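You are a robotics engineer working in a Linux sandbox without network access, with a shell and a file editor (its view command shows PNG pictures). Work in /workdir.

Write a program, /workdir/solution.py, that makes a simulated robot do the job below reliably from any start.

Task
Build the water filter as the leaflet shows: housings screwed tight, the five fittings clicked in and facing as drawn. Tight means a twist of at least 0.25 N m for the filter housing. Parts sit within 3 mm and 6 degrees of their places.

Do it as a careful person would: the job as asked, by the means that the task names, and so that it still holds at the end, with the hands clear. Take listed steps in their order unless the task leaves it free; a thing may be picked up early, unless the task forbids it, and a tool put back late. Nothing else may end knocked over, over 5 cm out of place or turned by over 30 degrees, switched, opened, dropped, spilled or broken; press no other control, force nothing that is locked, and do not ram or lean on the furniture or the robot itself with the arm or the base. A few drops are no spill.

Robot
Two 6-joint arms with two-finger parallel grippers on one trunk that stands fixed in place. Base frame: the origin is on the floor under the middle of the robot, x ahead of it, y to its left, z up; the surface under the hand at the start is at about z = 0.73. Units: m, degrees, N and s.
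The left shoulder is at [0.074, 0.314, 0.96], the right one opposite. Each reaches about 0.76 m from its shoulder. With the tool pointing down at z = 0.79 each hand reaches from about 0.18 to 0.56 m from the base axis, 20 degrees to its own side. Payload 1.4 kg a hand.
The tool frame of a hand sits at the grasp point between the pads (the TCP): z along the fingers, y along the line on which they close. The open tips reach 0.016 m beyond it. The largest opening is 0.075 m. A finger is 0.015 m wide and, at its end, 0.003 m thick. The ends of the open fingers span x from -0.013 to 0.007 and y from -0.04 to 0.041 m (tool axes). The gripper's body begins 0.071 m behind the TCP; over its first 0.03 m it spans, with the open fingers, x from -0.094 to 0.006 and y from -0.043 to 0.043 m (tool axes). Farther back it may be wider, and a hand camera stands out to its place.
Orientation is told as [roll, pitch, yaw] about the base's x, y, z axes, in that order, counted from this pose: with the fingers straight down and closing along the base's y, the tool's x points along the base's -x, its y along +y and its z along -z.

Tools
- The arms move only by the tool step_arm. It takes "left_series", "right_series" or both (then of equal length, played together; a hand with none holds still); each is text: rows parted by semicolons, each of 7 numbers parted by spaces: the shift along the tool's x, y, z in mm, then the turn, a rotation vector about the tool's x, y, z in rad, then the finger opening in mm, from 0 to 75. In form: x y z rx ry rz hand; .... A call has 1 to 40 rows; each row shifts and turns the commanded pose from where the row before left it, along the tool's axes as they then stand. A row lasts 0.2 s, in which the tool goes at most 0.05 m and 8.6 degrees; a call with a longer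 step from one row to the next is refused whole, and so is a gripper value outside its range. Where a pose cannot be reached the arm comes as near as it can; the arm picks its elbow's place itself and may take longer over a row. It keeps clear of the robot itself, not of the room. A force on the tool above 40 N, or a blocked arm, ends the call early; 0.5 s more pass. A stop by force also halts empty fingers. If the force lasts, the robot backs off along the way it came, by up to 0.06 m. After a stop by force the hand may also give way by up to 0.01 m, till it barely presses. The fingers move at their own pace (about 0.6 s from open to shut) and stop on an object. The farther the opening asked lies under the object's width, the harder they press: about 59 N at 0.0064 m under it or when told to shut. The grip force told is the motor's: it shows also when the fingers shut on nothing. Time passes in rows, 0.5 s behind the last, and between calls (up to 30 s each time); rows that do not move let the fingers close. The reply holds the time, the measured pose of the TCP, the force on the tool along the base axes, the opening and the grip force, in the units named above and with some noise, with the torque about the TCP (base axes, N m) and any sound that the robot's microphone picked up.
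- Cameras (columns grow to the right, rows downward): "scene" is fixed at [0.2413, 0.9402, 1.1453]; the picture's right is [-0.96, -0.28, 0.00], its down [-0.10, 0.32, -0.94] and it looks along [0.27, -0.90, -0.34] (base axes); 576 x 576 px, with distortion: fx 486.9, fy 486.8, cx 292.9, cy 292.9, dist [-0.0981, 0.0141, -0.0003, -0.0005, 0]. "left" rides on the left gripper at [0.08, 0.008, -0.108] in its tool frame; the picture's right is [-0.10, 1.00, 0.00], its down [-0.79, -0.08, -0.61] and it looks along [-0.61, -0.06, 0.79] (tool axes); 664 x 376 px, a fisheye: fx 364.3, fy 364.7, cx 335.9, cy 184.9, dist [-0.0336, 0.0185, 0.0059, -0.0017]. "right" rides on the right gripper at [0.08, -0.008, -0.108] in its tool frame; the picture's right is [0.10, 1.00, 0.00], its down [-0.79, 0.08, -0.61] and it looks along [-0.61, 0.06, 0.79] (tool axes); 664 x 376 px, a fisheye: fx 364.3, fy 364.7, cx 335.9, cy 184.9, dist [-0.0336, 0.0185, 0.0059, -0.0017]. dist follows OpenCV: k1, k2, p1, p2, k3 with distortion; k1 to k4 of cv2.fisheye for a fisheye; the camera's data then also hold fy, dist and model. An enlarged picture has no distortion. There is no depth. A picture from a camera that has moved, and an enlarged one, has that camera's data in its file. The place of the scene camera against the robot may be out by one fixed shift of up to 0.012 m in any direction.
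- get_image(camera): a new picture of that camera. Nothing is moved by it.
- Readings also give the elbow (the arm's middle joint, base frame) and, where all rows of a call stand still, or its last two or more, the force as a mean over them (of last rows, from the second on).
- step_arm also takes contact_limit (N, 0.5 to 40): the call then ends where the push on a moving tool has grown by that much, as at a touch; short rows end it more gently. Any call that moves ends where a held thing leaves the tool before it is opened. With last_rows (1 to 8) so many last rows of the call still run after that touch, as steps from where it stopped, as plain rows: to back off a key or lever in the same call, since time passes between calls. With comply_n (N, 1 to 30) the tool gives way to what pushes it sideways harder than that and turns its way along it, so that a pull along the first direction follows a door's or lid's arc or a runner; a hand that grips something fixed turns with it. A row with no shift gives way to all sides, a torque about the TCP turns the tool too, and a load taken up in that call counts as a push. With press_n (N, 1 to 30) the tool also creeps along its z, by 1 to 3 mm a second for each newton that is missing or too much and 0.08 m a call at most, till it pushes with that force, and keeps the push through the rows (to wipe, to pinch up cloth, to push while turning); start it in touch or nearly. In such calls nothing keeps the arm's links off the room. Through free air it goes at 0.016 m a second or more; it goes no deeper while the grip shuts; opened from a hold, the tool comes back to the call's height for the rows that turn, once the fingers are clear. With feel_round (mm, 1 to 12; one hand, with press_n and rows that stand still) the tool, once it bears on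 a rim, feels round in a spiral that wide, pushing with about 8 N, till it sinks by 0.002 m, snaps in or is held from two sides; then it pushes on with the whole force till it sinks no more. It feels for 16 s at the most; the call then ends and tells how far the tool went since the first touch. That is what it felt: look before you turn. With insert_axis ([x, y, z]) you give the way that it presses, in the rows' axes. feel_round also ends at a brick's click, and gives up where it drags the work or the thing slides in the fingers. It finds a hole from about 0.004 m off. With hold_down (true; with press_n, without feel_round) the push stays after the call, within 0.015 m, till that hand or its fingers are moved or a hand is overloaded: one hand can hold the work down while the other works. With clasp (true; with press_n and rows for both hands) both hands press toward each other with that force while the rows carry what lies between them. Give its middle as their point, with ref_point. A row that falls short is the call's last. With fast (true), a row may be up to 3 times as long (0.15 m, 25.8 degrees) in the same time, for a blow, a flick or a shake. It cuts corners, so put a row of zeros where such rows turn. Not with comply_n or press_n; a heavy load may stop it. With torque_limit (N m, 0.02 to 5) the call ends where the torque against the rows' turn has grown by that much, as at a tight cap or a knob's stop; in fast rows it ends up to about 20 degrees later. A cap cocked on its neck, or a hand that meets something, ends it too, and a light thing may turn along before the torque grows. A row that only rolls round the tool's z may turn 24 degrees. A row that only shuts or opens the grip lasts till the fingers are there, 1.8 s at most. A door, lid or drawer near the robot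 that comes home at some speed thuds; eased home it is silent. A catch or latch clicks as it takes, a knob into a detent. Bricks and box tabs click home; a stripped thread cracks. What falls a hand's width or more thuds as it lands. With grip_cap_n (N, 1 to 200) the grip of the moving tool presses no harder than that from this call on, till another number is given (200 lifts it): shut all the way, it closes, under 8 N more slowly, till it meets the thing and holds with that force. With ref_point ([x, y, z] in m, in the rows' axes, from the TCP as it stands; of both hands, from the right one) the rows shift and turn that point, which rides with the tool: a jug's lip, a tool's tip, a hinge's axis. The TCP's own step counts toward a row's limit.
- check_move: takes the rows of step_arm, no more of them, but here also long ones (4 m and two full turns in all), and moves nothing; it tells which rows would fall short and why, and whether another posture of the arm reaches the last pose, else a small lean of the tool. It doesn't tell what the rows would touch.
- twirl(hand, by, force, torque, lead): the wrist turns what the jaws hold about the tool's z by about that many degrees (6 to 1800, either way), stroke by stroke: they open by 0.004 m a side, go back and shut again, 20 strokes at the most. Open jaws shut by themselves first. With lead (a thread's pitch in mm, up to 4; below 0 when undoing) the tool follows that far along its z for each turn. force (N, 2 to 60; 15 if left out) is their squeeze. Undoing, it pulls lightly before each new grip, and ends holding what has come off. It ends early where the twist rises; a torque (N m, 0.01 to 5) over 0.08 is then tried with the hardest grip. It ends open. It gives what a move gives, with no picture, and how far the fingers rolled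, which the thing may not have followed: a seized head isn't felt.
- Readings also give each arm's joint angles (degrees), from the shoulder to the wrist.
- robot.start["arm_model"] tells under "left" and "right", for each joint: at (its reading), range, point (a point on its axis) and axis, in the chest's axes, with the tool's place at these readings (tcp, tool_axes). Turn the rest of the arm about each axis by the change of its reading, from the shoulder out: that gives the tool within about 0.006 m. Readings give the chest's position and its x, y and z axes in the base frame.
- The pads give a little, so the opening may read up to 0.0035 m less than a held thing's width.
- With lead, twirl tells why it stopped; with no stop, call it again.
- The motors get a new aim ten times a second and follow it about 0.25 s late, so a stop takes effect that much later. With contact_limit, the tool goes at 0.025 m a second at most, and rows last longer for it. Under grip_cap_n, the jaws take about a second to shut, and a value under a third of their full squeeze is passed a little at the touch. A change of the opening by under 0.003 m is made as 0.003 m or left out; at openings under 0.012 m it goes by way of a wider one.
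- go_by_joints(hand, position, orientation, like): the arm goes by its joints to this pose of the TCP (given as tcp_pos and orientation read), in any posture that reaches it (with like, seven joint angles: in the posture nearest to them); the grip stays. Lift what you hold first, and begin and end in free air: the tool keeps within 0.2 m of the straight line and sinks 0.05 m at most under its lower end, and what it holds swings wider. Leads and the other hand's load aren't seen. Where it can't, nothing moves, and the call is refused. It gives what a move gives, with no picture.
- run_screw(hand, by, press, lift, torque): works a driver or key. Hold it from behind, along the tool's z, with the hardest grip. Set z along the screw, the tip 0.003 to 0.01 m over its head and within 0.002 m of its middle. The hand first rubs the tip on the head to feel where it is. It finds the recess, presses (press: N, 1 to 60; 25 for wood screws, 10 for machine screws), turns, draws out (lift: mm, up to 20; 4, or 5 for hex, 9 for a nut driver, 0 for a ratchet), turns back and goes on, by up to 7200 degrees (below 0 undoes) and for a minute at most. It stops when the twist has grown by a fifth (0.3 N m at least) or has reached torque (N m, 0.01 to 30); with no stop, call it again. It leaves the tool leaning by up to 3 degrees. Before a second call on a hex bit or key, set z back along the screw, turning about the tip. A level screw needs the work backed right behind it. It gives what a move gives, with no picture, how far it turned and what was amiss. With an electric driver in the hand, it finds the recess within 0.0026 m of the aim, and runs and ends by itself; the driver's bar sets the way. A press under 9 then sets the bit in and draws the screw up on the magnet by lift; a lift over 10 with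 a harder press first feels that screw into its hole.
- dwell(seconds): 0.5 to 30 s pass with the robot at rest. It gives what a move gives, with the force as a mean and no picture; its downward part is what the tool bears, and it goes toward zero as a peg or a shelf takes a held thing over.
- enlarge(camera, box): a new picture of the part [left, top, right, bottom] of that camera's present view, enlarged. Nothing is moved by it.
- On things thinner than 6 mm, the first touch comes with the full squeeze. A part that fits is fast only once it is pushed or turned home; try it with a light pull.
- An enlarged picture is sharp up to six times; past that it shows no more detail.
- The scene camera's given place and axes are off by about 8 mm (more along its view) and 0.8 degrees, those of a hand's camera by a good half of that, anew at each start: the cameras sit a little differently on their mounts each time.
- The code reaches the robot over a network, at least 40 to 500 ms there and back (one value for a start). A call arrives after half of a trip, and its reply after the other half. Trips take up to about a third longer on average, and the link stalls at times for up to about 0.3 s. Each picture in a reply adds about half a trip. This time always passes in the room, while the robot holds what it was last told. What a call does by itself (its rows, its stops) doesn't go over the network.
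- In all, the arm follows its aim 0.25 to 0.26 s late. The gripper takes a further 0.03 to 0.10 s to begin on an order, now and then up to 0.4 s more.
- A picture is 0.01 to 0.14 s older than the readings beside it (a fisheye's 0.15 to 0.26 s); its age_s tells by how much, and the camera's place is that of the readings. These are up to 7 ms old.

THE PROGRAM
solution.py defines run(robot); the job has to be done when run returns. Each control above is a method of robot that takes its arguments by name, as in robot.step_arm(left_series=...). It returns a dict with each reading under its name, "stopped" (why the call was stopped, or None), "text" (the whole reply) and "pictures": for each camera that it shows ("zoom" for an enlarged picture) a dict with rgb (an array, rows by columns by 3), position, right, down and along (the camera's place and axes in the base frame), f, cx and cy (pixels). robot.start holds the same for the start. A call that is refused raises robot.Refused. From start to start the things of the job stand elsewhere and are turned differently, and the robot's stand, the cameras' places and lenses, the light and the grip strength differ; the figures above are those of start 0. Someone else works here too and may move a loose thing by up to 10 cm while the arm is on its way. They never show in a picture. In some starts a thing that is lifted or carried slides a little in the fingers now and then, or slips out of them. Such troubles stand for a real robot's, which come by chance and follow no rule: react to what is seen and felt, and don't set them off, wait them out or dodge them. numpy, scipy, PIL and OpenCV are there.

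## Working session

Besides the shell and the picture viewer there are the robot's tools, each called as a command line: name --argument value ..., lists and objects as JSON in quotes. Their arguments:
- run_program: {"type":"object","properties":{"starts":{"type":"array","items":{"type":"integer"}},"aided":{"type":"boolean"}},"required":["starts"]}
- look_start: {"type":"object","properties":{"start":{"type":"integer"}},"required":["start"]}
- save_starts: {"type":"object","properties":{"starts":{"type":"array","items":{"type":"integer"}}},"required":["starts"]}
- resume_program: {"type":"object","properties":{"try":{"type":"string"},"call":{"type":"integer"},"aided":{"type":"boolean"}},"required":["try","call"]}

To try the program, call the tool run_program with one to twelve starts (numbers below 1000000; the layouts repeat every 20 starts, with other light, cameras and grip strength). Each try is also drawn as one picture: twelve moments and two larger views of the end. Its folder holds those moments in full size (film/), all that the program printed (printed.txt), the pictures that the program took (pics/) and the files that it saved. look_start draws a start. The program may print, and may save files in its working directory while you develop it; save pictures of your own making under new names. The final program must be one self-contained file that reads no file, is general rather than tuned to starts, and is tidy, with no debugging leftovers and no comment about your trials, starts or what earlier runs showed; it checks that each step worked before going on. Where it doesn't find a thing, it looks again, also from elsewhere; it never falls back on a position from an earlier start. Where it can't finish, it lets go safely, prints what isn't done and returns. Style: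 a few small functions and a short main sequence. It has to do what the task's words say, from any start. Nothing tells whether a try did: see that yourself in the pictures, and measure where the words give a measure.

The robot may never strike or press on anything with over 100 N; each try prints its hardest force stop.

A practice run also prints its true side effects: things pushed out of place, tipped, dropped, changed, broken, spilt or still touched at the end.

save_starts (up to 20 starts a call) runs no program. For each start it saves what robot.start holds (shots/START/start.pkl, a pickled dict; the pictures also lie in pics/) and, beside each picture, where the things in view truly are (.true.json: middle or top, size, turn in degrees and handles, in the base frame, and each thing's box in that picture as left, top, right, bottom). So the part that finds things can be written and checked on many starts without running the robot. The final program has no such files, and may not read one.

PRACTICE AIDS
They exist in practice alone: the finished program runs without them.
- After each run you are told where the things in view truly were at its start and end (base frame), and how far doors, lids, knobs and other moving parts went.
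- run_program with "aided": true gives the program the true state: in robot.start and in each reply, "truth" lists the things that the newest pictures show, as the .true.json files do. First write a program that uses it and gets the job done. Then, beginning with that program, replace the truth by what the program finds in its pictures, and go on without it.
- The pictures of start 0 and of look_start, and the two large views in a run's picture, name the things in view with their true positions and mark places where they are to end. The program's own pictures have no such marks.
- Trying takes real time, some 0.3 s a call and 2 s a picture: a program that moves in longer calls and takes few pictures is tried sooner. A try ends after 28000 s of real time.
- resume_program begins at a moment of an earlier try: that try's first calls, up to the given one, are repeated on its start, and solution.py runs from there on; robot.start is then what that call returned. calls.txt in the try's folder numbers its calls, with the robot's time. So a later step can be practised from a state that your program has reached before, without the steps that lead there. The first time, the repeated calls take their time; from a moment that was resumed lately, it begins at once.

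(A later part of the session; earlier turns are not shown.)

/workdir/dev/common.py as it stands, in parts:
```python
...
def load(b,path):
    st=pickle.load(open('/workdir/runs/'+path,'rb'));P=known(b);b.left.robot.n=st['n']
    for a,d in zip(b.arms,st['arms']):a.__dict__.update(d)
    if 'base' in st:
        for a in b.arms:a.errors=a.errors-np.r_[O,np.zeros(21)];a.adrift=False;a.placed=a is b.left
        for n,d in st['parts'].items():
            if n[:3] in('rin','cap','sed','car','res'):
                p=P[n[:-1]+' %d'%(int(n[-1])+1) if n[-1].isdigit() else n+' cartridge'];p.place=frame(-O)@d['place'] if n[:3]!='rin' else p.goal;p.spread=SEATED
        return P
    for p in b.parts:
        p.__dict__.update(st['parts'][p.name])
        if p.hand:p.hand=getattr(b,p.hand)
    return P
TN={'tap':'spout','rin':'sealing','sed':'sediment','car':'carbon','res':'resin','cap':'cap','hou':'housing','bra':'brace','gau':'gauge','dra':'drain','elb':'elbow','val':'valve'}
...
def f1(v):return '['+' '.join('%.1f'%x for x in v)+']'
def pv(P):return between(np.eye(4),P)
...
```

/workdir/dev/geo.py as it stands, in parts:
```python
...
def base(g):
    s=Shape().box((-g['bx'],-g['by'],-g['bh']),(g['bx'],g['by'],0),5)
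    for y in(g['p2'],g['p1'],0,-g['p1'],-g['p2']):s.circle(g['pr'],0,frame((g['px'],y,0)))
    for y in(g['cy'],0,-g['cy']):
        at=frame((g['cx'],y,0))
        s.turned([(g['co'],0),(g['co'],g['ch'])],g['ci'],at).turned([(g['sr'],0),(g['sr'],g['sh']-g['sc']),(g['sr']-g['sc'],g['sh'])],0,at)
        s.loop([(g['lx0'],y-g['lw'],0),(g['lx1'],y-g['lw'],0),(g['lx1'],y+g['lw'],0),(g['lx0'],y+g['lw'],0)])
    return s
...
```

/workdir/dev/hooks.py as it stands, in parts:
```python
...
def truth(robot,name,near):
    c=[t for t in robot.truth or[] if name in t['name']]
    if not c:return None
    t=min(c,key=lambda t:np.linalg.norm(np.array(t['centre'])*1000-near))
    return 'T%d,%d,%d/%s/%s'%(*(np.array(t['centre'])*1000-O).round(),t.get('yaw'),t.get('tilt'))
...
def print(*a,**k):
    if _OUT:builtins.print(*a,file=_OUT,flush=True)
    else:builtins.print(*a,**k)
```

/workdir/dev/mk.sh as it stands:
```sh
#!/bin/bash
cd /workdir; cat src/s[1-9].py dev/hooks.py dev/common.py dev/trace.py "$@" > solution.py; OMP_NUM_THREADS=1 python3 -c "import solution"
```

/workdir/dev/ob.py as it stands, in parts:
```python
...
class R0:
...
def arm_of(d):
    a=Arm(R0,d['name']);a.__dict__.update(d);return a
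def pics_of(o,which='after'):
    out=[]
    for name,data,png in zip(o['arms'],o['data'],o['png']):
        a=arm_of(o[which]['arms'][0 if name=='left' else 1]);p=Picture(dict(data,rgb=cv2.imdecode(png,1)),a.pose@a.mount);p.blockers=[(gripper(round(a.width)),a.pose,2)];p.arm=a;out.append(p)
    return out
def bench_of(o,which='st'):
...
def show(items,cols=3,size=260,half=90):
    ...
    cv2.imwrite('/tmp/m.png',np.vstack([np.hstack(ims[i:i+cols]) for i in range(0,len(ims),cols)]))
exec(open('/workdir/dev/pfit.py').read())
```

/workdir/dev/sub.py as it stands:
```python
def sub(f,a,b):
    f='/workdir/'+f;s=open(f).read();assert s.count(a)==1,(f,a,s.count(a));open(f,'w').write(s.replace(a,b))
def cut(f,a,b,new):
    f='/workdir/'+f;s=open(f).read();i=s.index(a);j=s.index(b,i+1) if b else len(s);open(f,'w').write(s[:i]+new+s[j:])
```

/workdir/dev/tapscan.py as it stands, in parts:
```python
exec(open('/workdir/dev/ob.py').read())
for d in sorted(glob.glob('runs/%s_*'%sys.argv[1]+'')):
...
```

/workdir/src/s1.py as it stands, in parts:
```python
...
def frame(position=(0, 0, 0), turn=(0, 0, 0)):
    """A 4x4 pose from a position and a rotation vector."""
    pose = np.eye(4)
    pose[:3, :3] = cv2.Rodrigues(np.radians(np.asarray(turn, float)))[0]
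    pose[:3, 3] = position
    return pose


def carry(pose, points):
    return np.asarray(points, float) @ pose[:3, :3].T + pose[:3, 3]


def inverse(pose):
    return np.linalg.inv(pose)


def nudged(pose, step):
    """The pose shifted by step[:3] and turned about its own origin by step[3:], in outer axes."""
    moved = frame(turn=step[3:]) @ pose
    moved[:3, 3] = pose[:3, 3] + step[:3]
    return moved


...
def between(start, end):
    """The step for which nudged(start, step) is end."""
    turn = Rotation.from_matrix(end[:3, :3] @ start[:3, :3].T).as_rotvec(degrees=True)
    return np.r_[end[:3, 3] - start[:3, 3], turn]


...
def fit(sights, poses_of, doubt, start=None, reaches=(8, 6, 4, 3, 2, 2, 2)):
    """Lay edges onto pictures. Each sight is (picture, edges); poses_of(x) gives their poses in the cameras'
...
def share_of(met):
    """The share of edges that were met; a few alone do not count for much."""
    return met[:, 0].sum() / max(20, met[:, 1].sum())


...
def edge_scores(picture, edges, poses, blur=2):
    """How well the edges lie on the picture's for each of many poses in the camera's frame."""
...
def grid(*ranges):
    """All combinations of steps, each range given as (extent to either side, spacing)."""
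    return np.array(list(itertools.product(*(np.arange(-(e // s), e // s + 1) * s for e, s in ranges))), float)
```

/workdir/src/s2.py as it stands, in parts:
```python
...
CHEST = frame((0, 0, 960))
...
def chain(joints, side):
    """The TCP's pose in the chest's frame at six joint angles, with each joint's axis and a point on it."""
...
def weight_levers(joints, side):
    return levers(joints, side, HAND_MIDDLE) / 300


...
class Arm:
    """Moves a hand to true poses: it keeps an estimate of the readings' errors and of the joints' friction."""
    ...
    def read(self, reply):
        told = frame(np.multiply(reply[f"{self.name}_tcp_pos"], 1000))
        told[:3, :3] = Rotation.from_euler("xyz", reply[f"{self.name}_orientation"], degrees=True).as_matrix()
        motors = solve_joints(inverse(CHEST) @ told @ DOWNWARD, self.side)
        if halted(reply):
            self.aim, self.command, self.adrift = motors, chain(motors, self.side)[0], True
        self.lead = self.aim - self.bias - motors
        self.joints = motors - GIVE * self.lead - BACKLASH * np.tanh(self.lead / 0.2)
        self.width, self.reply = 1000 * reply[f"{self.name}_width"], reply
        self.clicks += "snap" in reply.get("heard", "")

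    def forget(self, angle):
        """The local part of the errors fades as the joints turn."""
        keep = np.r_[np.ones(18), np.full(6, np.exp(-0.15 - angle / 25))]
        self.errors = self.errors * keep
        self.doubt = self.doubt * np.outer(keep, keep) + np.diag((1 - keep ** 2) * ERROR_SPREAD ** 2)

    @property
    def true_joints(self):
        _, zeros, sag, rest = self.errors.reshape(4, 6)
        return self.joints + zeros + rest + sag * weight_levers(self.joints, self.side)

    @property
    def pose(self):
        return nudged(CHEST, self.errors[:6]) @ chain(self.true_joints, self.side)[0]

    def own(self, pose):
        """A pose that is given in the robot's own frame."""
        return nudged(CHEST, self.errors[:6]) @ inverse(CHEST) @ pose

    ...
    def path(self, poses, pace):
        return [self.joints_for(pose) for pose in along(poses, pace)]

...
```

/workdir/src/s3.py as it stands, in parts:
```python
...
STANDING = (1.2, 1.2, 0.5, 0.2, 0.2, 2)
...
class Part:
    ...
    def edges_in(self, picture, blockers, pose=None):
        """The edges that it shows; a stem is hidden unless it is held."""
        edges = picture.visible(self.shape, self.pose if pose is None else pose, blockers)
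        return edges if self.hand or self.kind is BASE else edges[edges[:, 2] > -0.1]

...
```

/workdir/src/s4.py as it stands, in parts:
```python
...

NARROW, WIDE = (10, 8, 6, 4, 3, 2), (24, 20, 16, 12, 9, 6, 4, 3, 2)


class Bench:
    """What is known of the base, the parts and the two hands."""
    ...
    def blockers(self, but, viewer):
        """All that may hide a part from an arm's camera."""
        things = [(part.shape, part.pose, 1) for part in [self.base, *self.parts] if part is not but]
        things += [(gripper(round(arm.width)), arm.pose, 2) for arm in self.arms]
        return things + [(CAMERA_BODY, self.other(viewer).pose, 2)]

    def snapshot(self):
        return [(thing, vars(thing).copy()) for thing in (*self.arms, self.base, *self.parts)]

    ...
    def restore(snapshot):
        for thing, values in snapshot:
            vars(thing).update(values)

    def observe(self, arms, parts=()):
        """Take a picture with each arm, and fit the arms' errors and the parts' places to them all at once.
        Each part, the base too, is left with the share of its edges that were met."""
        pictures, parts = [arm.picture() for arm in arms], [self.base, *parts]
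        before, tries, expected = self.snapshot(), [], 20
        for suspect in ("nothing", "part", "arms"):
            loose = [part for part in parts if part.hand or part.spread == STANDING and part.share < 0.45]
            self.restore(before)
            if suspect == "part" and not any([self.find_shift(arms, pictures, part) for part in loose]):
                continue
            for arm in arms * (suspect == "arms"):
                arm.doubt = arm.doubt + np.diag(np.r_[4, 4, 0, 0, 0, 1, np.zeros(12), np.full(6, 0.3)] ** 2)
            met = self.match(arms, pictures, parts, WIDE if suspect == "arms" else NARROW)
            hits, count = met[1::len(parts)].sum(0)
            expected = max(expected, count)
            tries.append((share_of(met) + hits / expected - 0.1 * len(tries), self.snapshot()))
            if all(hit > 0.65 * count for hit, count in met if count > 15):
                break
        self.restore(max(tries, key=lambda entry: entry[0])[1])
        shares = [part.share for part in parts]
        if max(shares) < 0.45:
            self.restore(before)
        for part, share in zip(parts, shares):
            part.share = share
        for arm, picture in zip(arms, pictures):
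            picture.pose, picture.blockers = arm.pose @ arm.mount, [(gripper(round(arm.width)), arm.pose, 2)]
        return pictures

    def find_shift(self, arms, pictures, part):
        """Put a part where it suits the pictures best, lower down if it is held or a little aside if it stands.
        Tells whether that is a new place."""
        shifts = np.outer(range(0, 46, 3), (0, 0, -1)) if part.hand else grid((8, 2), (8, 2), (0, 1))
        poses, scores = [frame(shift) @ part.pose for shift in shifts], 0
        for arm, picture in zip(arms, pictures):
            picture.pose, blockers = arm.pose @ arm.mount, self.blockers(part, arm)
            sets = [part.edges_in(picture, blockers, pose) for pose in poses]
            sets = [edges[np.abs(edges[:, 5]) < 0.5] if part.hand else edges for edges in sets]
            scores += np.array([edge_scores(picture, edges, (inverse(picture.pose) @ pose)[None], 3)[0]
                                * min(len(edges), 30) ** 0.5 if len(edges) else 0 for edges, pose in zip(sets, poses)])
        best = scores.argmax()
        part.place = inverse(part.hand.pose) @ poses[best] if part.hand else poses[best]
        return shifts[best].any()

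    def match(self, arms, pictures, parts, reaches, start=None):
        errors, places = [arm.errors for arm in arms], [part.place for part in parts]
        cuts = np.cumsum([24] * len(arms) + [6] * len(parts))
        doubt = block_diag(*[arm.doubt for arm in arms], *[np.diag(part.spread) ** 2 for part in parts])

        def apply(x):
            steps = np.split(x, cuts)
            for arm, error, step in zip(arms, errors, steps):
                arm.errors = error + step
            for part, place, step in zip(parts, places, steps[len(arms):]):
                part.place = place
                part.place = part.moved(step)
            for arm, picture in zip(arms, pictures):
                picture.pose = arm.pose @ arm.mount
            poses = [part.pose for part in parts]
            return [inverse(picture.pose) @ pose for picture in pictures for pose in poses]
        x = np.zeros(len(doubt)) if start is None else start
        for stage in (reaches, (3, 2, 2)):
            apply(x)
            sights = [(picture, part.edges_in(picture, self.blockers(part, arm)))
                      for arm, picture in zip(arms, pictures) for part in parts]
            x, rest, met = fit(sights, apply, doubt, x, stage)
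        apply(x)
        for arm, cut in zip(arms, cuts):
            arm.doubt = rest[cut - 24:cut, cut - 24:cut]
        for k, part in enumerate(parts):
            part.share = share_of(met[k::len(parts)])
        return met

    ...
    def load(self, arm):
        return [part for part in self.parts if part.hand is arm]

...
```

View /tmp/m.png

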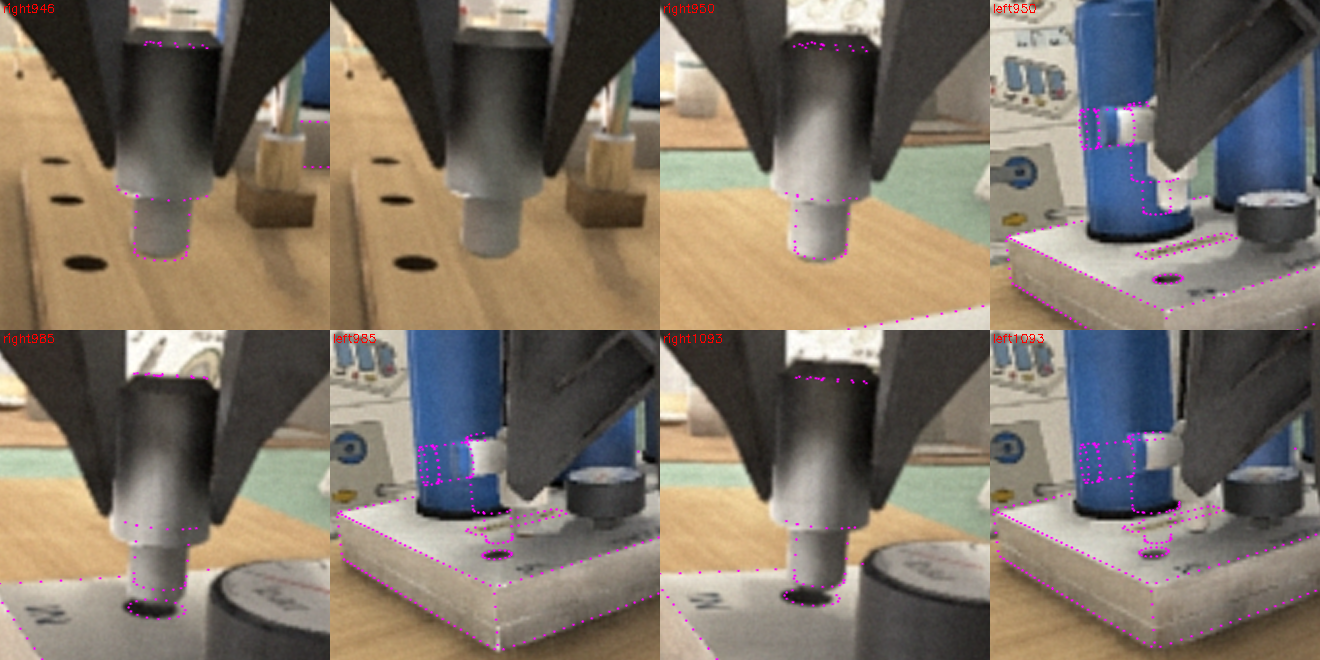

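```bash
cd /workdir; export OMP_NUM_THREADS=1; cat > /tmp/p.py <<'E'
import sys;sys.path.insert(0,'/workdir/dev')
from sub import *
cut('src/s4.py','        before, tries, expected = self.snapshot(), [], 20','            hits, count =','''        before, tries, expected = self.snapshot(), [], 20
        for suspect in ("nothing", "depth", "place", "arms"):
            trials = [(part, self.shifts(part, suspect, len(arms))) for part in parts]
            self.restore(before)
            moved = [self.find_shift(arms, pictures, part, shifts) for part, shifts in trials if len(shifts)]
            if suspect in ("depth", "place") and not any(moved):
                continue
            for arm in arms * (suspect == "arms"):
                arm.doubt = arm.doubt + np.diag(np.r_[4, 4, 0, 0, 0, 1, np.zeros(12), np.full(6, 0.3)] ** 2)
            start = np.zeros(24 * len(arms) + 6 * len(parts))
            if suspect == "arms" or len(parts) == 1:
                start[:24 * len(arms)] = np.ravel([self.best_guess(*view) for view in zip(arms, pictures)])
            met = self.match(arms, pictures, parts, NARROW, start)
''')
sub('src/s4.py','hits / expected - 0.1 * len(tries), self','hits / expected - 0.1 * bool(tries), self')
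cut('src/s4.py','    def find_shift(','    def match(','''    def shifts(self, part, suspect, views):
        """Where to look for a part that does not fit. If it stands, it may be a little aside. If it is held,
        it may have slid down, and its own hand's camera is a poor judge of how far away it is."""
        if suspect == "place" and part.hand:
            return np.outer(range(0, 46, 3), (0, 0, -1))
        if suspect == "place" and part.spread == STANDING and part.share < 0.45:
            return grid((8, 2), (8, 2), (0, 1))
        if suspect == "depth" and part.hand and views > 1:
            sight = part.pose[:3, 3] - (part.hand.pose @ part.hand.mount)[:3, 3]
            return np.outer(range(-18, 19, 2), sight / np.linalg.norm(sight))
        return []

    def find_shift(self, arms, pictures, part, shifts):
        """Move a part by that one of the shifts which suits the pictures best, and tell whether it has moved."""
        poses, scores = [frame(shift) @ part.pose for shift in shifts], 0
        for arm, picture in zip(arms, pictures):
            picture.pose, blockers = arm.pose @ arm.mount, self.blockers(part, arm)
            sets = [part.edges_in(picture, blockers, pose) for pose in poses]
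            sets = sets if shifts[:, :2].any() else [edges[np.abs(edges[:, 5]) < 0.5] for edges in sets]
            scores += np.array([edge_scores(picture, edges, (inverse(picture.pose) @ pose)[None], 3)[0]
                                * min(len(edges), 30) ** 0.5 if len(edges) else 0 for edges, pose in zip(sets, poses)])
        best = scores.argmax()
        part.place = inverse(part.hand.pose) @ poses[best] if part.hand else poses[best]
        return shifts[best].any()

    def best_guess(self, arm, picture):
        """Of many likely changes to an arm's errors, the one with which the base suits its picture best."""
        steps = np.random.default_rng(0).multivariate_normal(np.zeros(24), arm.doubt, 600) * np.c_[0:1:600j] ** 0.2
        picture.pose = arm.pose @ arm.mount
        edges = self.base.edges_in(picture, self.blockers(self.base, arm))
        seen = inverse([arm.pose_with(arm.errors + step) @ arm.mount for step in steps])
        return steps[edge_scores(picture, edges[::1 + len(edges) // 200], seen, 3).argmax() if len(edges) > 20 else 0]

''')
cut('src/s2.py','    @property\n    def true_joints','    def own(','''    def true_joints(self, errors):
        _, zeros, sag, rest = errors.reshape(4, 6)
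        return self.joints + zeros + rest + sag * self.weight

    def pose_with(self, errors):
        return nudged(CHEST, errors[:6]) @ chain(self.true_joints(errors), self.side)[0]

    @property
    def pose(self):
        return self.pose_with(self.errors)

''')
sub('src/s2.py','chain(self.true_joints, self.side)\n','chain(self.true_joints(self.errors), self.side)\n')
sub('src/s2.py','''        self.width, self.reply = 1000 *''','''        self.weight = weight_levers(self.joints, self.side)
        self.width, self.reply = 1000 *''')
sub('dev/ob.py',"a=Arm(R0,d['name']);a.__dict__.update(d);return a","a=Arm(R0,d['name']);a.__dict__.update(d);a.weight=weight_levers(a.joints,a.side);return a")
sub('dev/ob.py',"a.__dict__.update(d)\n    b.parts=[]","a.__dict__.update(d);a.weight=weight_levers(a.joints,a.side)\n    b.parts=[]")
sub('dev/common.py',"for a,d in zip(b.arms,st['arms']):a.__dict__.update(d)","for a,d in zip(b.arms,st['arms']):a.__dict__.update(d);a.weight=weight_levers(a.joints,a.side)")
E
python3 /tmp/p.py && dev/mk.sh && cat >> dev/ob.py <<'E'
def survey(d,limit=10):
    """re-runs the first survey's observations with the present code"""
    obs=[o for o in pickle.load(open(d+'/obs.pkl','rb'))[:limit] if o['tag']=='look_round'];pics=[];last={};sh=[]
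    for o in obs:
        b,P,(a,)=bench_of(o);b.parts=[]
        if a.name in last:
            a.errors,a.doubt,j=last[a.name];a.forget(np.abs(a.joints-j).max())
        pics+=S._obs(b,[a]);last[a.name]=a.errors,a.doubt,a.joints;sh.append('%.2f'%b.base.share)
    return b,pics,sh
E
cat > /tmp/a.py <<'E'
import sys,time;sys.path.insert(0,'/workdir/dev')
from ob import *
for d in sorted(glob.glob('/workdir/runs/045*')):
    t=time.time();b,pics,sh=survey(d);print(d[-2:],*sh,'%.0fs'%(time.time()-t))
m=Bench.match
def match(b,arms,pics,parts,r,start=None):
    met=m(b,arms,pics,parts,r,start);print('   ','%.2f'%share_of(met),[tuple(np.round(x).astype(int).tolist()) for x in met],S.f1(S.pv(parts[1].pose)));return met
Bench.match=match
for o in pickle.load(open('/workdir/runs/045_start21/obs.pkl','rb')):
    if o['after']['n'] in (950,953,966,985,1044,1093):
        b,P,arms=bench_of(o);S._obs(b,arms,[P['elbow']]);T=[t for t in o['truth'] if 'elbow' in t['name']][0];print(o['after']['n'],S.f1(carry(P['elbow'].pose,(0,9.6,9))),np.array(T['centre'])*1000-S.O)
E
python3 /tmp/a.py | cut -c1-150
```

```text
20 0.91 0.85 0.88 0.89 0.89 0.89 0.83 0.90 0.86 0.89 5s
21 0.90 0.86 0.97 0.89 0.91 0.90 0.89 0.88 0.87 0.89 4s
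22 0.85 0.84 0.92 0.88 0.88 0.92 0.87 0.94 0.88 0.88 5s
23 0.84 0.80 0.88 0.84 0.81 0.88 0.83 0.95 0.87 0.88 5s
24 0.89 0.86 0.86 0.84 0.82 0.84 0.83 0.88 0.85 0.83 5s
25 0.88 0.83 0.89 0.87 0.87 0.75 0.88 0.90 0.84 0.87 5s
26 0.87 0.84 0.84 0.84 0.81 0.83 0.68 0.90 0.73 0.82 5s
27 0.91 0.86 0.92 0.88 0.89 0.88 0.80 0.84 0.85 0.84 5s
28 0.78 0.83 0.88 0.85 0.84 0.89 0.84 0.96 0.87 0.87 4s
29 0.85 0.79 0.78 0.81 0.77 0.79 0.59 0.69 0.68 0.66 4s
30 0.88 0.81 0.78 0.84 0.84 0.84 0.76 0.85 0.82 0.82 5s
31 0.88 0.85 0.74 0.84 0.84 0.78 0.69 0.88 0.82 0.76 5s
    0.87 [(66, 66), (11, 32), (262, 268), (37, 66)] [-45.4 125.0 43.7 1.1 -0.5 -17.3]
    0.91 [(60, 66), (17, 35), (260, 268), (48, 56)] [-49.5 119.4 45.2 1.1 -1.5 -15.8]
    0.91 [(66, 66), (20, 30), (264, 268), (39, 61)] [-49.0 120.2 45.6 -2.6 -0.1 -17.0]
950 [-47.1 128.5 54.5] [-46.5 128.   54. ]
    0.86 [(68, 70), (20, 37), (246, 256), (38, 69)] [-45.3 119.6 19.0 0.5 -0.0 -17.4]
    0.90 [(68, 70), (20, 34), (248, 254), (42, 59)] [-49.3 112.9 21.7 -0.6 -0.4 -16.4]
    0.85 [(57, 60), (13, 31), (236, 242), (28, 59)] [-43.3 117.8 4.8 -4.2 0.3 -18.5]
    0.85 [(66, 70), (19, 37), (249, 256), (33, 68)] [-45.2 120.0 18.9 1.9 -0.6 -17.2]
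953 [-42.4 128.7 28.1] [-46.5 123.   29. ]
    0.83 [(82, 84), (12, 37), (243, 254), (35, 70)] [-43.2 122.4 22.0 1.2 -0.6 -16.5]
    0.88 [(82, 84), (18, 38), (247, 256), (33, 57)] [-48.2 114.0 25.3 -0.5 -0.0 -16.7]
    0.85 [(82, 84), (13, 37), (250, 256), (37, 70)] [-43.0 122.8 22.4 2.0 -0.8 -16.8]
966 [-40.6 131.4 31.2] [-44.5 124.   33. ]
    0.82 [(52, 72), (22, 33), (242, 254), (31, 66)] [-45.8 121.0 20.7 -1.6 0.3 -17.2]
    0.81 [(52, 72), (21, 33), (244, 256), (33, 69)] [-45.5 121.6 20.7 -1.4 0.1 -16.8]
    0.78 [(52, 68), (7, 37), (237, 248), (33, 66)] [-45.1 122.1 18.0 2.1 -0.1 -17.4]
    0.85 [(64, 72), (20, 31), (245, 254), (33, 66)] [-47.2 116.0 22.0 -1.3 0.1 -16.9]
985 [-42.9 130.4 29.4] [-46.5 120.   30. ]
    0.73 [(52, 66), (19, 33), (206, 248), (29, 74)] [-45.5 123.4 20.9 0.1 0.5 -17.2]
    0.81 [(54, 66), (29, 37), (207, 247), (34, 48)] [-53.9 107.9 24.8 1.6 -0.9 -15.7]
1044 [-51.4 116.9 34.0] [-49.5 118.   34. ]
    0.63 [(44, 64), (22, 33), (159, 246), (40, 74)] [-45.3 119.4 19.0 0.3 0.1 -17.4]
    0.69 [(42, 60), (27, 35), (159, 244), (36, 45)] [-54.2 103.1 22.7 0.2 -0.3 -16.4]
1093 [-42.4 128.5 28.0] [-49.5 114.   32. ]
```

```bash
cd /workdir; export OMP_NUM_THREADS=1; cat > /tmp/p.py <<'E'
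import sys;sys.path.insert(0,'/workdir/dev')
from sub import *
sub('src/s4.py','''        for suspect in ("nothing", "depth", "place", "arms"):''','''        for suspect, handicap in SUSPECTS.items():''')
sub('src/s4.py','''if suspect == "arms" or len(parts) == 1:''','''if suspect == "arms":''')
cut('src/s4.py','            hits, count =','                break','''            hits, count = met[min(1, len(parts) - 1)::len(parts)].sum(0)
            expected = max(expected, count)
            tries.append((share_of(met) + (1.5 * hits - 0.5 * count) / expected - handicap, self.snapshot()))
            if all(hit > (0.65 if len(parts) > 1 else 0.85) * count for hit, count in met if count > 15):
''')
sub('src/s4.py','''NARROW, WIDE = (10, 8, 6, 4, 3, 2), (24, 20, 16, 12, 9, 6, 4, 3, 2)
''','''NARROW, WIDE = (10, 8, 6, 4, 3, 2), (24, 20, 16, 12, 9, 6, 4, 3, 2)
# What may be wrong when the models do not fit a picture, and by how much each has to mend the fit to be believed.
SUSPECTS = {"nothing": 0, "depth": 0.03, "place": 0.2, "arms": 0.1}
''')
E
python3 /tmp/p.py && dev/mk.sh && cat > /tmp/a.py <<'E'
import sys,time;sys.path.insert(0,'/workdir/dev')
from ob import *
SV={}
for d in sorted(glob.glob('/workdir/runs/045*')):
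    t=time.time();b,pics,sh=survey(d);print(d[-2:],*sh,'%.0fs'%(time.time()-t))
for o in pickle.load(open('/workdir/runs/045_start21/obs.pkl','rb')):
    if o['after']['n'] in (950,953,966,985,1044,1093):
        b,P,arms=bench_of(o);S._obs(b,arms,[P['elbow']]);T=[t for t in o['truth'] if 'elbow' in t['name']][0];print(o['after']['n'],S.f1(carry(P['elbow'].pose,(0,9.6,9))),np.array(T['centre'])*1000-S.O)
E
python3 /tmp/a.py | cut -c1-150
cat > /tmp/b.py <<'E'
# replay every observation with the present code; list those that come out differently
import sys,time;sys.path.insert(0,'/workdir/dev')
from ob import *
for d in sys.argv[1:]:
  n=0
  for o in pickle.load(open(d+'/obs.pkl','rb')):
    if not o['parts']:continue
    nm=o['parts'][0]
    if min(o['after']['parts'][k]['share'] for k in o['parts'])>.8:continue
    b,P,arms=bench_of(o);S._obs(b,arms,[P[k] for k in o['parts']]);b0,P0,_=bench_of(o,'after');n+=1
    dd=between(P0[nm].pose,P[nm].pose)
    if np.linalg.norm(dd[:3])>1.5:
        class R:truth=o['truth']
        print(d[-2:],o['after']['n'],o['tag'],nm,'%.2f>%.2f'%(P0[nm].share,P[nm].share),S.f1(P0[nm].pose[:3,3]),S.f1(P[nm].pose[:3,3]),S.truth(R,S.TN[nm[:3]],P[nm].pose[:3,3]+S.O),flush=True)
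  print(d,n,flush=True)
E
timeout 480 python3 /tmp/b.py runs/045_start{20,30,31,24,26} | cut -c1-150
```

```text
20 0.91 0.86 0.88 0.89 0.88 0.89 0.82 0.89 0.86 0.89 2s
21 0.90 0.86 0.97 0.89 0.91 0.90 0.88 0.88 0.87 0.89 1s
22 0.88 0.84 0.91 0.88 0.89 0.90 0.86 0.92 0.88 0.89 1s
23 0.85 0.80 0.88 0.84 0.82 0.87 0.83 0.95 0.87 0.87 3s
24 0.89 0.86 0.86 0.84 0.82 0.84 0.83 0.88 0.85 0.82 4s
25 0.88 0.83 0.89 0.87 0.87 0.87 0.88 0.90 0.84 0.88 3s
26 0.87 0.84 0.84 0.84 0.81 0.83 0.67 0.90 0.73 0.82 5s
27 0.91 0.87 0.92 0.88 0.88 0.88 0.80 0.84 0.86 0.83 3s
28 0.85 0.84 0.87 0.85 0.83 0.89 0.84 0.96 0.86 0.87 3s
29 0.84 0.80 0.78 0.81 0.78 0.79 0.58 0.68 0.68 0.65 6s
30 0.89 0.81 0.77 0.84 0.83 0.84 0.75 0.85 0.82 0.81 5s
31 0.88 0.85 0.73 0.83 0.84 0.80 0.70 0.88 0.82 0.76 4s
950 [-47.1 128.5 54.5] [-46.5 128.   54. ]
953 [-46.6 122.2 30.6] [-46.5 123.   29. ]
966 [-45.5 123.3 34.2] [-44.5 124.   33. ]
985 [-42.9 130.4 29.4] [-46.5 120.   30. ]
1044 [-51.4 116.9 34.0] [-49.5 118.   34. ]
1093 [-51.5 112.3 31.8] [-49.5 114.   32. ]
20 492 seize housing 1 0.74>0.33 [55.5 -218.8 -29.7] [62.7 -210.5 -29.8] T62,-210,36/-90.0/0
20 934 seize elbow 0.56>0.45 [-145.4 -386.0 -14.9] [-147.7 -385.9 -15.3] T-148,-375,-5/-90.0/0
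runs/045_start20 73
30 302 seize housing 1 0.78>0.52 [63.2 -380.2 -29.8] [65.8 -379.9 -29.9] T62,-380,36/-90.0/0
30 843 seize elbow 0.70>0.32 [-141.1 -378.7 -15.4] [-146.5 -386.8 -15.8] T-148,-375,-5/-90.0/0
30 853 take elbow 0.60>0.57 [-127.1 -380.1 29.8] [-134.2 -378.4 26.9] T-142,-377,37/-90.0/1
30 857 bring elbow 0.50>0.74 [-48.1 125.9 38.3] [-49.5 114.7 39.7] T-48,123,48/-109.0/1
30 860 enter elbow 0.66>0.77 [-51.1 119.3 18.3] [-52.1 110.2 19.5] T-50,119,28/-110.0/1
30 876 enter elbow 0.59>0.81 [-47.0 125.1 25.9] [-47.2 114.2 25.5] T-44,123,34/-110.0/1
30 892 enter elbow 0.54>0.82 [-47.5 121.2 20.7] [-47.8 111.3 21.0] T-44,120,30/-110.0/1
30 907 enter elbow 0.63>0.80 [-45.9 114.3 24.3] [-46.7 112.6 24.4] T-44,121,33/-110.0/2
runs/045_start30 64
31 853 seize elbow 0.66>0.41 [-140.6 -379.1 -15.0] [-146.6 -385.3 -14.9] T-148,-375,-5/-90.0/0
31 863 bring elbow 0.52>0.66 [-42.7 120.2 35.7] [-47.4 111.5 39.6] T-46,118,48/-108.0/3
31 866 enter elbow 0.52>0.71 [-45.6 119.9 22.0] [-49.5 112.8 25.3] T-48,119,34/-108.0/4
31 875 enter elbow 0.58>0.73 [-43.0 120.9 24.4] [-47.9 112.0 27.5] T-46,120,36/-108.0/5
31 891 enter elbow 0.44>0.68 [-45.2 121.0 20.7] [-49.4 113.5 24.2] T-48,120,33/-108.0/3
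31 955 take tap 0.73>0.55 [-51.7 -230.8 27.9] [-50.2 -230.7 27.3] None
runs/045_start31 62
24 896 seize elbow 0.72>0.43 [-141.5 -379.5 -15.4] [-146.8 -385.8 -15.1] T-148,-375,-5/-90.0/0
runs/045_start24 60
runs/045_start26 35
```

```bash
cd /workdir; export OMP_NUM_THREADS=1; grep -A6 "^ 492 seize" runs/045_start20/out.txt | cut -c1-160; grep -B1 "not where it was" runs/045_start2[468]/out.txt | cut -c1-180; cat > /tmp/a.py <<'E'
import sys;sys.path.insert(0,'/workdir/dev')
from ob import *
items=[]
m=Bench.match
def match(b,arms,pics,parts,r,start=None):
    met=m(b,arms,pics,parts,r,start);print('   ','%.2f'%share_of(met),[tuple(np.round(x).astype(int).tolist()) for x in met],S.f1(S.pv(parts[1].pose)),S.f1(arms[0].pose[:3,3]));return met
Bench.match=match
for d,ns in (('20',(492,)),('30',(843,)),('24',None),('28',None)):
  for o in pickle.load(open('/workdir/runs/045_start%s/obs.pkl'%d,'rb')):
    if o['after']['n'] in ns if ns else o['tag']=='seize' and o['after']['parts'][o['parts'][0]]['share']<.4:
        b,P,arms=bench_of(o);p=P[o['parts'][0]];a=arms[0];print(d,o['after']['n'],S.f1(a.pose[:3,3]));pic,=S._obs(b,arms,[p])
        items.append((pic,[(p.edges_in(pic,b.blockers(p,a)),p.pose),(b.base.edges_in(pic,b.blockers(b.base,a)),b.base.pose)],carry(p.pose,(0,0,15)),d))
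        b,P,arms=bench_of(o,'after');p=P[o['parts'][0]];a=arms[0];pic,=pics_of(o)
        items.append((pic,[(p.edges_in(pic,b.blockers(p,a)),p.pose),(b.base.edges_in(pic,b.blockers(b.base,a)),b.base.pose)],carry(p.pose,(0,0,15)),d+' run'))
show(items,4,330,130)
E
python3 /tmp/a.py
```

```text
 492 seize b0.00 [-1.9 1.4 -0.4] housing 1 0.74 d[-7.2 -8.4 0.1] at[55.5 -218.8 -29.7 -0.1 0.3 -0.0] T62,-210,36/-90.0/0 w74.4
 500 take b0.00 [0.0 0.0 0.0] housing 1 0.86 d[0.7 -0.9 -3.5] at[54.9 -215.6 14.8 0.9 1.1 0.0] T62,-210,80/-90.0/1 w54.0
  eye [-104.6 137.8 152.6]
 504 bring b0.90 [2.2 2.4 2.6] [-1.1 -0.8 0.4] housing 1 0.85 d[-0.1 0.0 -0.1] at[34.2 -3.6 124.6 -0.2 1.5 89.5] T34,-1,190/-1.0/1 0.80 0.97 w54.0
 510 bring b0.87 [1.9 -1.9 -0.8] [0.1 -0.1 0.2] housing 1 0.88 d[-0.6 1.6 1.4] at[34.5 -0.6 38.6 1.8 -2.1 89.7] T36,-2,105/-5.0/2 0.84 0.99 w53.4
 513 enter b0.94 [1.3 -0.2 1.0] [0.0 -0.0 0.2] housing 1 0.86 d[0.7 -0.1 -0.6] at[33.6 -0.2 22.1 -0.1 0.4 90.3] T34,2,88/-4.0/1 0.87 0.69 w53.4
    rub 517 [-0.5 -1.3 -0.0 0.0 0.3 -0.3]
runs/045_start24/out.txt- 226 seize b0.89 [-0.8 -0.9 -0.4] cap 1 0.17 d[-0.4 -0.5 -0.3] at[-38.0 290.1 -30.2 0.0 -0.1 0.0] T-38,370,-23/-90.0/0 w59.8
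runs/045_start24/out.txt:Trying again: the cap 1 is not where it was.
--
runs/045_start26/out.txt- 211 seize b0.89 [-0.6 -0.5 -0.3] cap 1 0.33 d[1.5 -0.3 0.4] at[-36.4 290.2 -29.4 -0.2 0.1 -0.0] T-38,370,-23/-90.0/0 w60.0
runs/045_start26/out.txt:Trying again: the cap 1 is not where it was.
--
runs/045_start28/out.txt- 216 seize b0.90 [-0.4 -0.0 0.2] cap 2 0.18 d[-0.5 0.0 -0.2] at[-38.0 290.4 -30.3 -0.1 -0.2 0.0] T-38,370,-23/-90.0/0 w60.0
runs/045_start28/out.txt:Trying again: the cap 2 is not where it was.
20 492 [29.6 -189.5 100.4]
    0.27 [(0, 0), (20, 75)] [62.8 -210.4 -29.6 -0.3 0.2 -0.0] [29.5 -189.4 99.7]
    0.33 [(0, 0), (25, 75)] [62.9 -210.5 -29.7 -0.3 0.2 -0.0] [27.0 -187.9 99.7]
30 843 [-154.3 -426.6 51.7]
    0.72 [(191, 232), (19, 59)] [-146.5 -386.8 -15.8 -0.2 -0.0 2.2] [-155.5 -426.6 51.4]
    0.68 [(176, 236), (18, 50)] [-150.4 -386.9 -16.1 -0.2 -0.1 -2.7] [-144.0 -416.6 49.2]
24 226 [-70.7 286.3 30.8]
    0.67 [(180, 205), (14, 83)] [-38.0 290.1 -30.2 0.0 -0.1 0.0] [-71.5 285.3 30.4]
    0.66 [(179, 205), (12, 83)] [-36.2 290.0 -29.4 0.0 -0.1 0.0] [-71.8 284.9 30.4]
28 216 [-70.7 289.9 31.5]
    0.75 [(273, 303), (15, 83)] [-38.0 290.4 -30.3 -0.1 -0.2 0.0] [-71.2 289.9 31.7]
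    0.74 [(272, 302), (13, 83)] [-37.5 290.8 -30.2 -0.1 -0.2 0.0] [-71.8 290.1 32.2]
```

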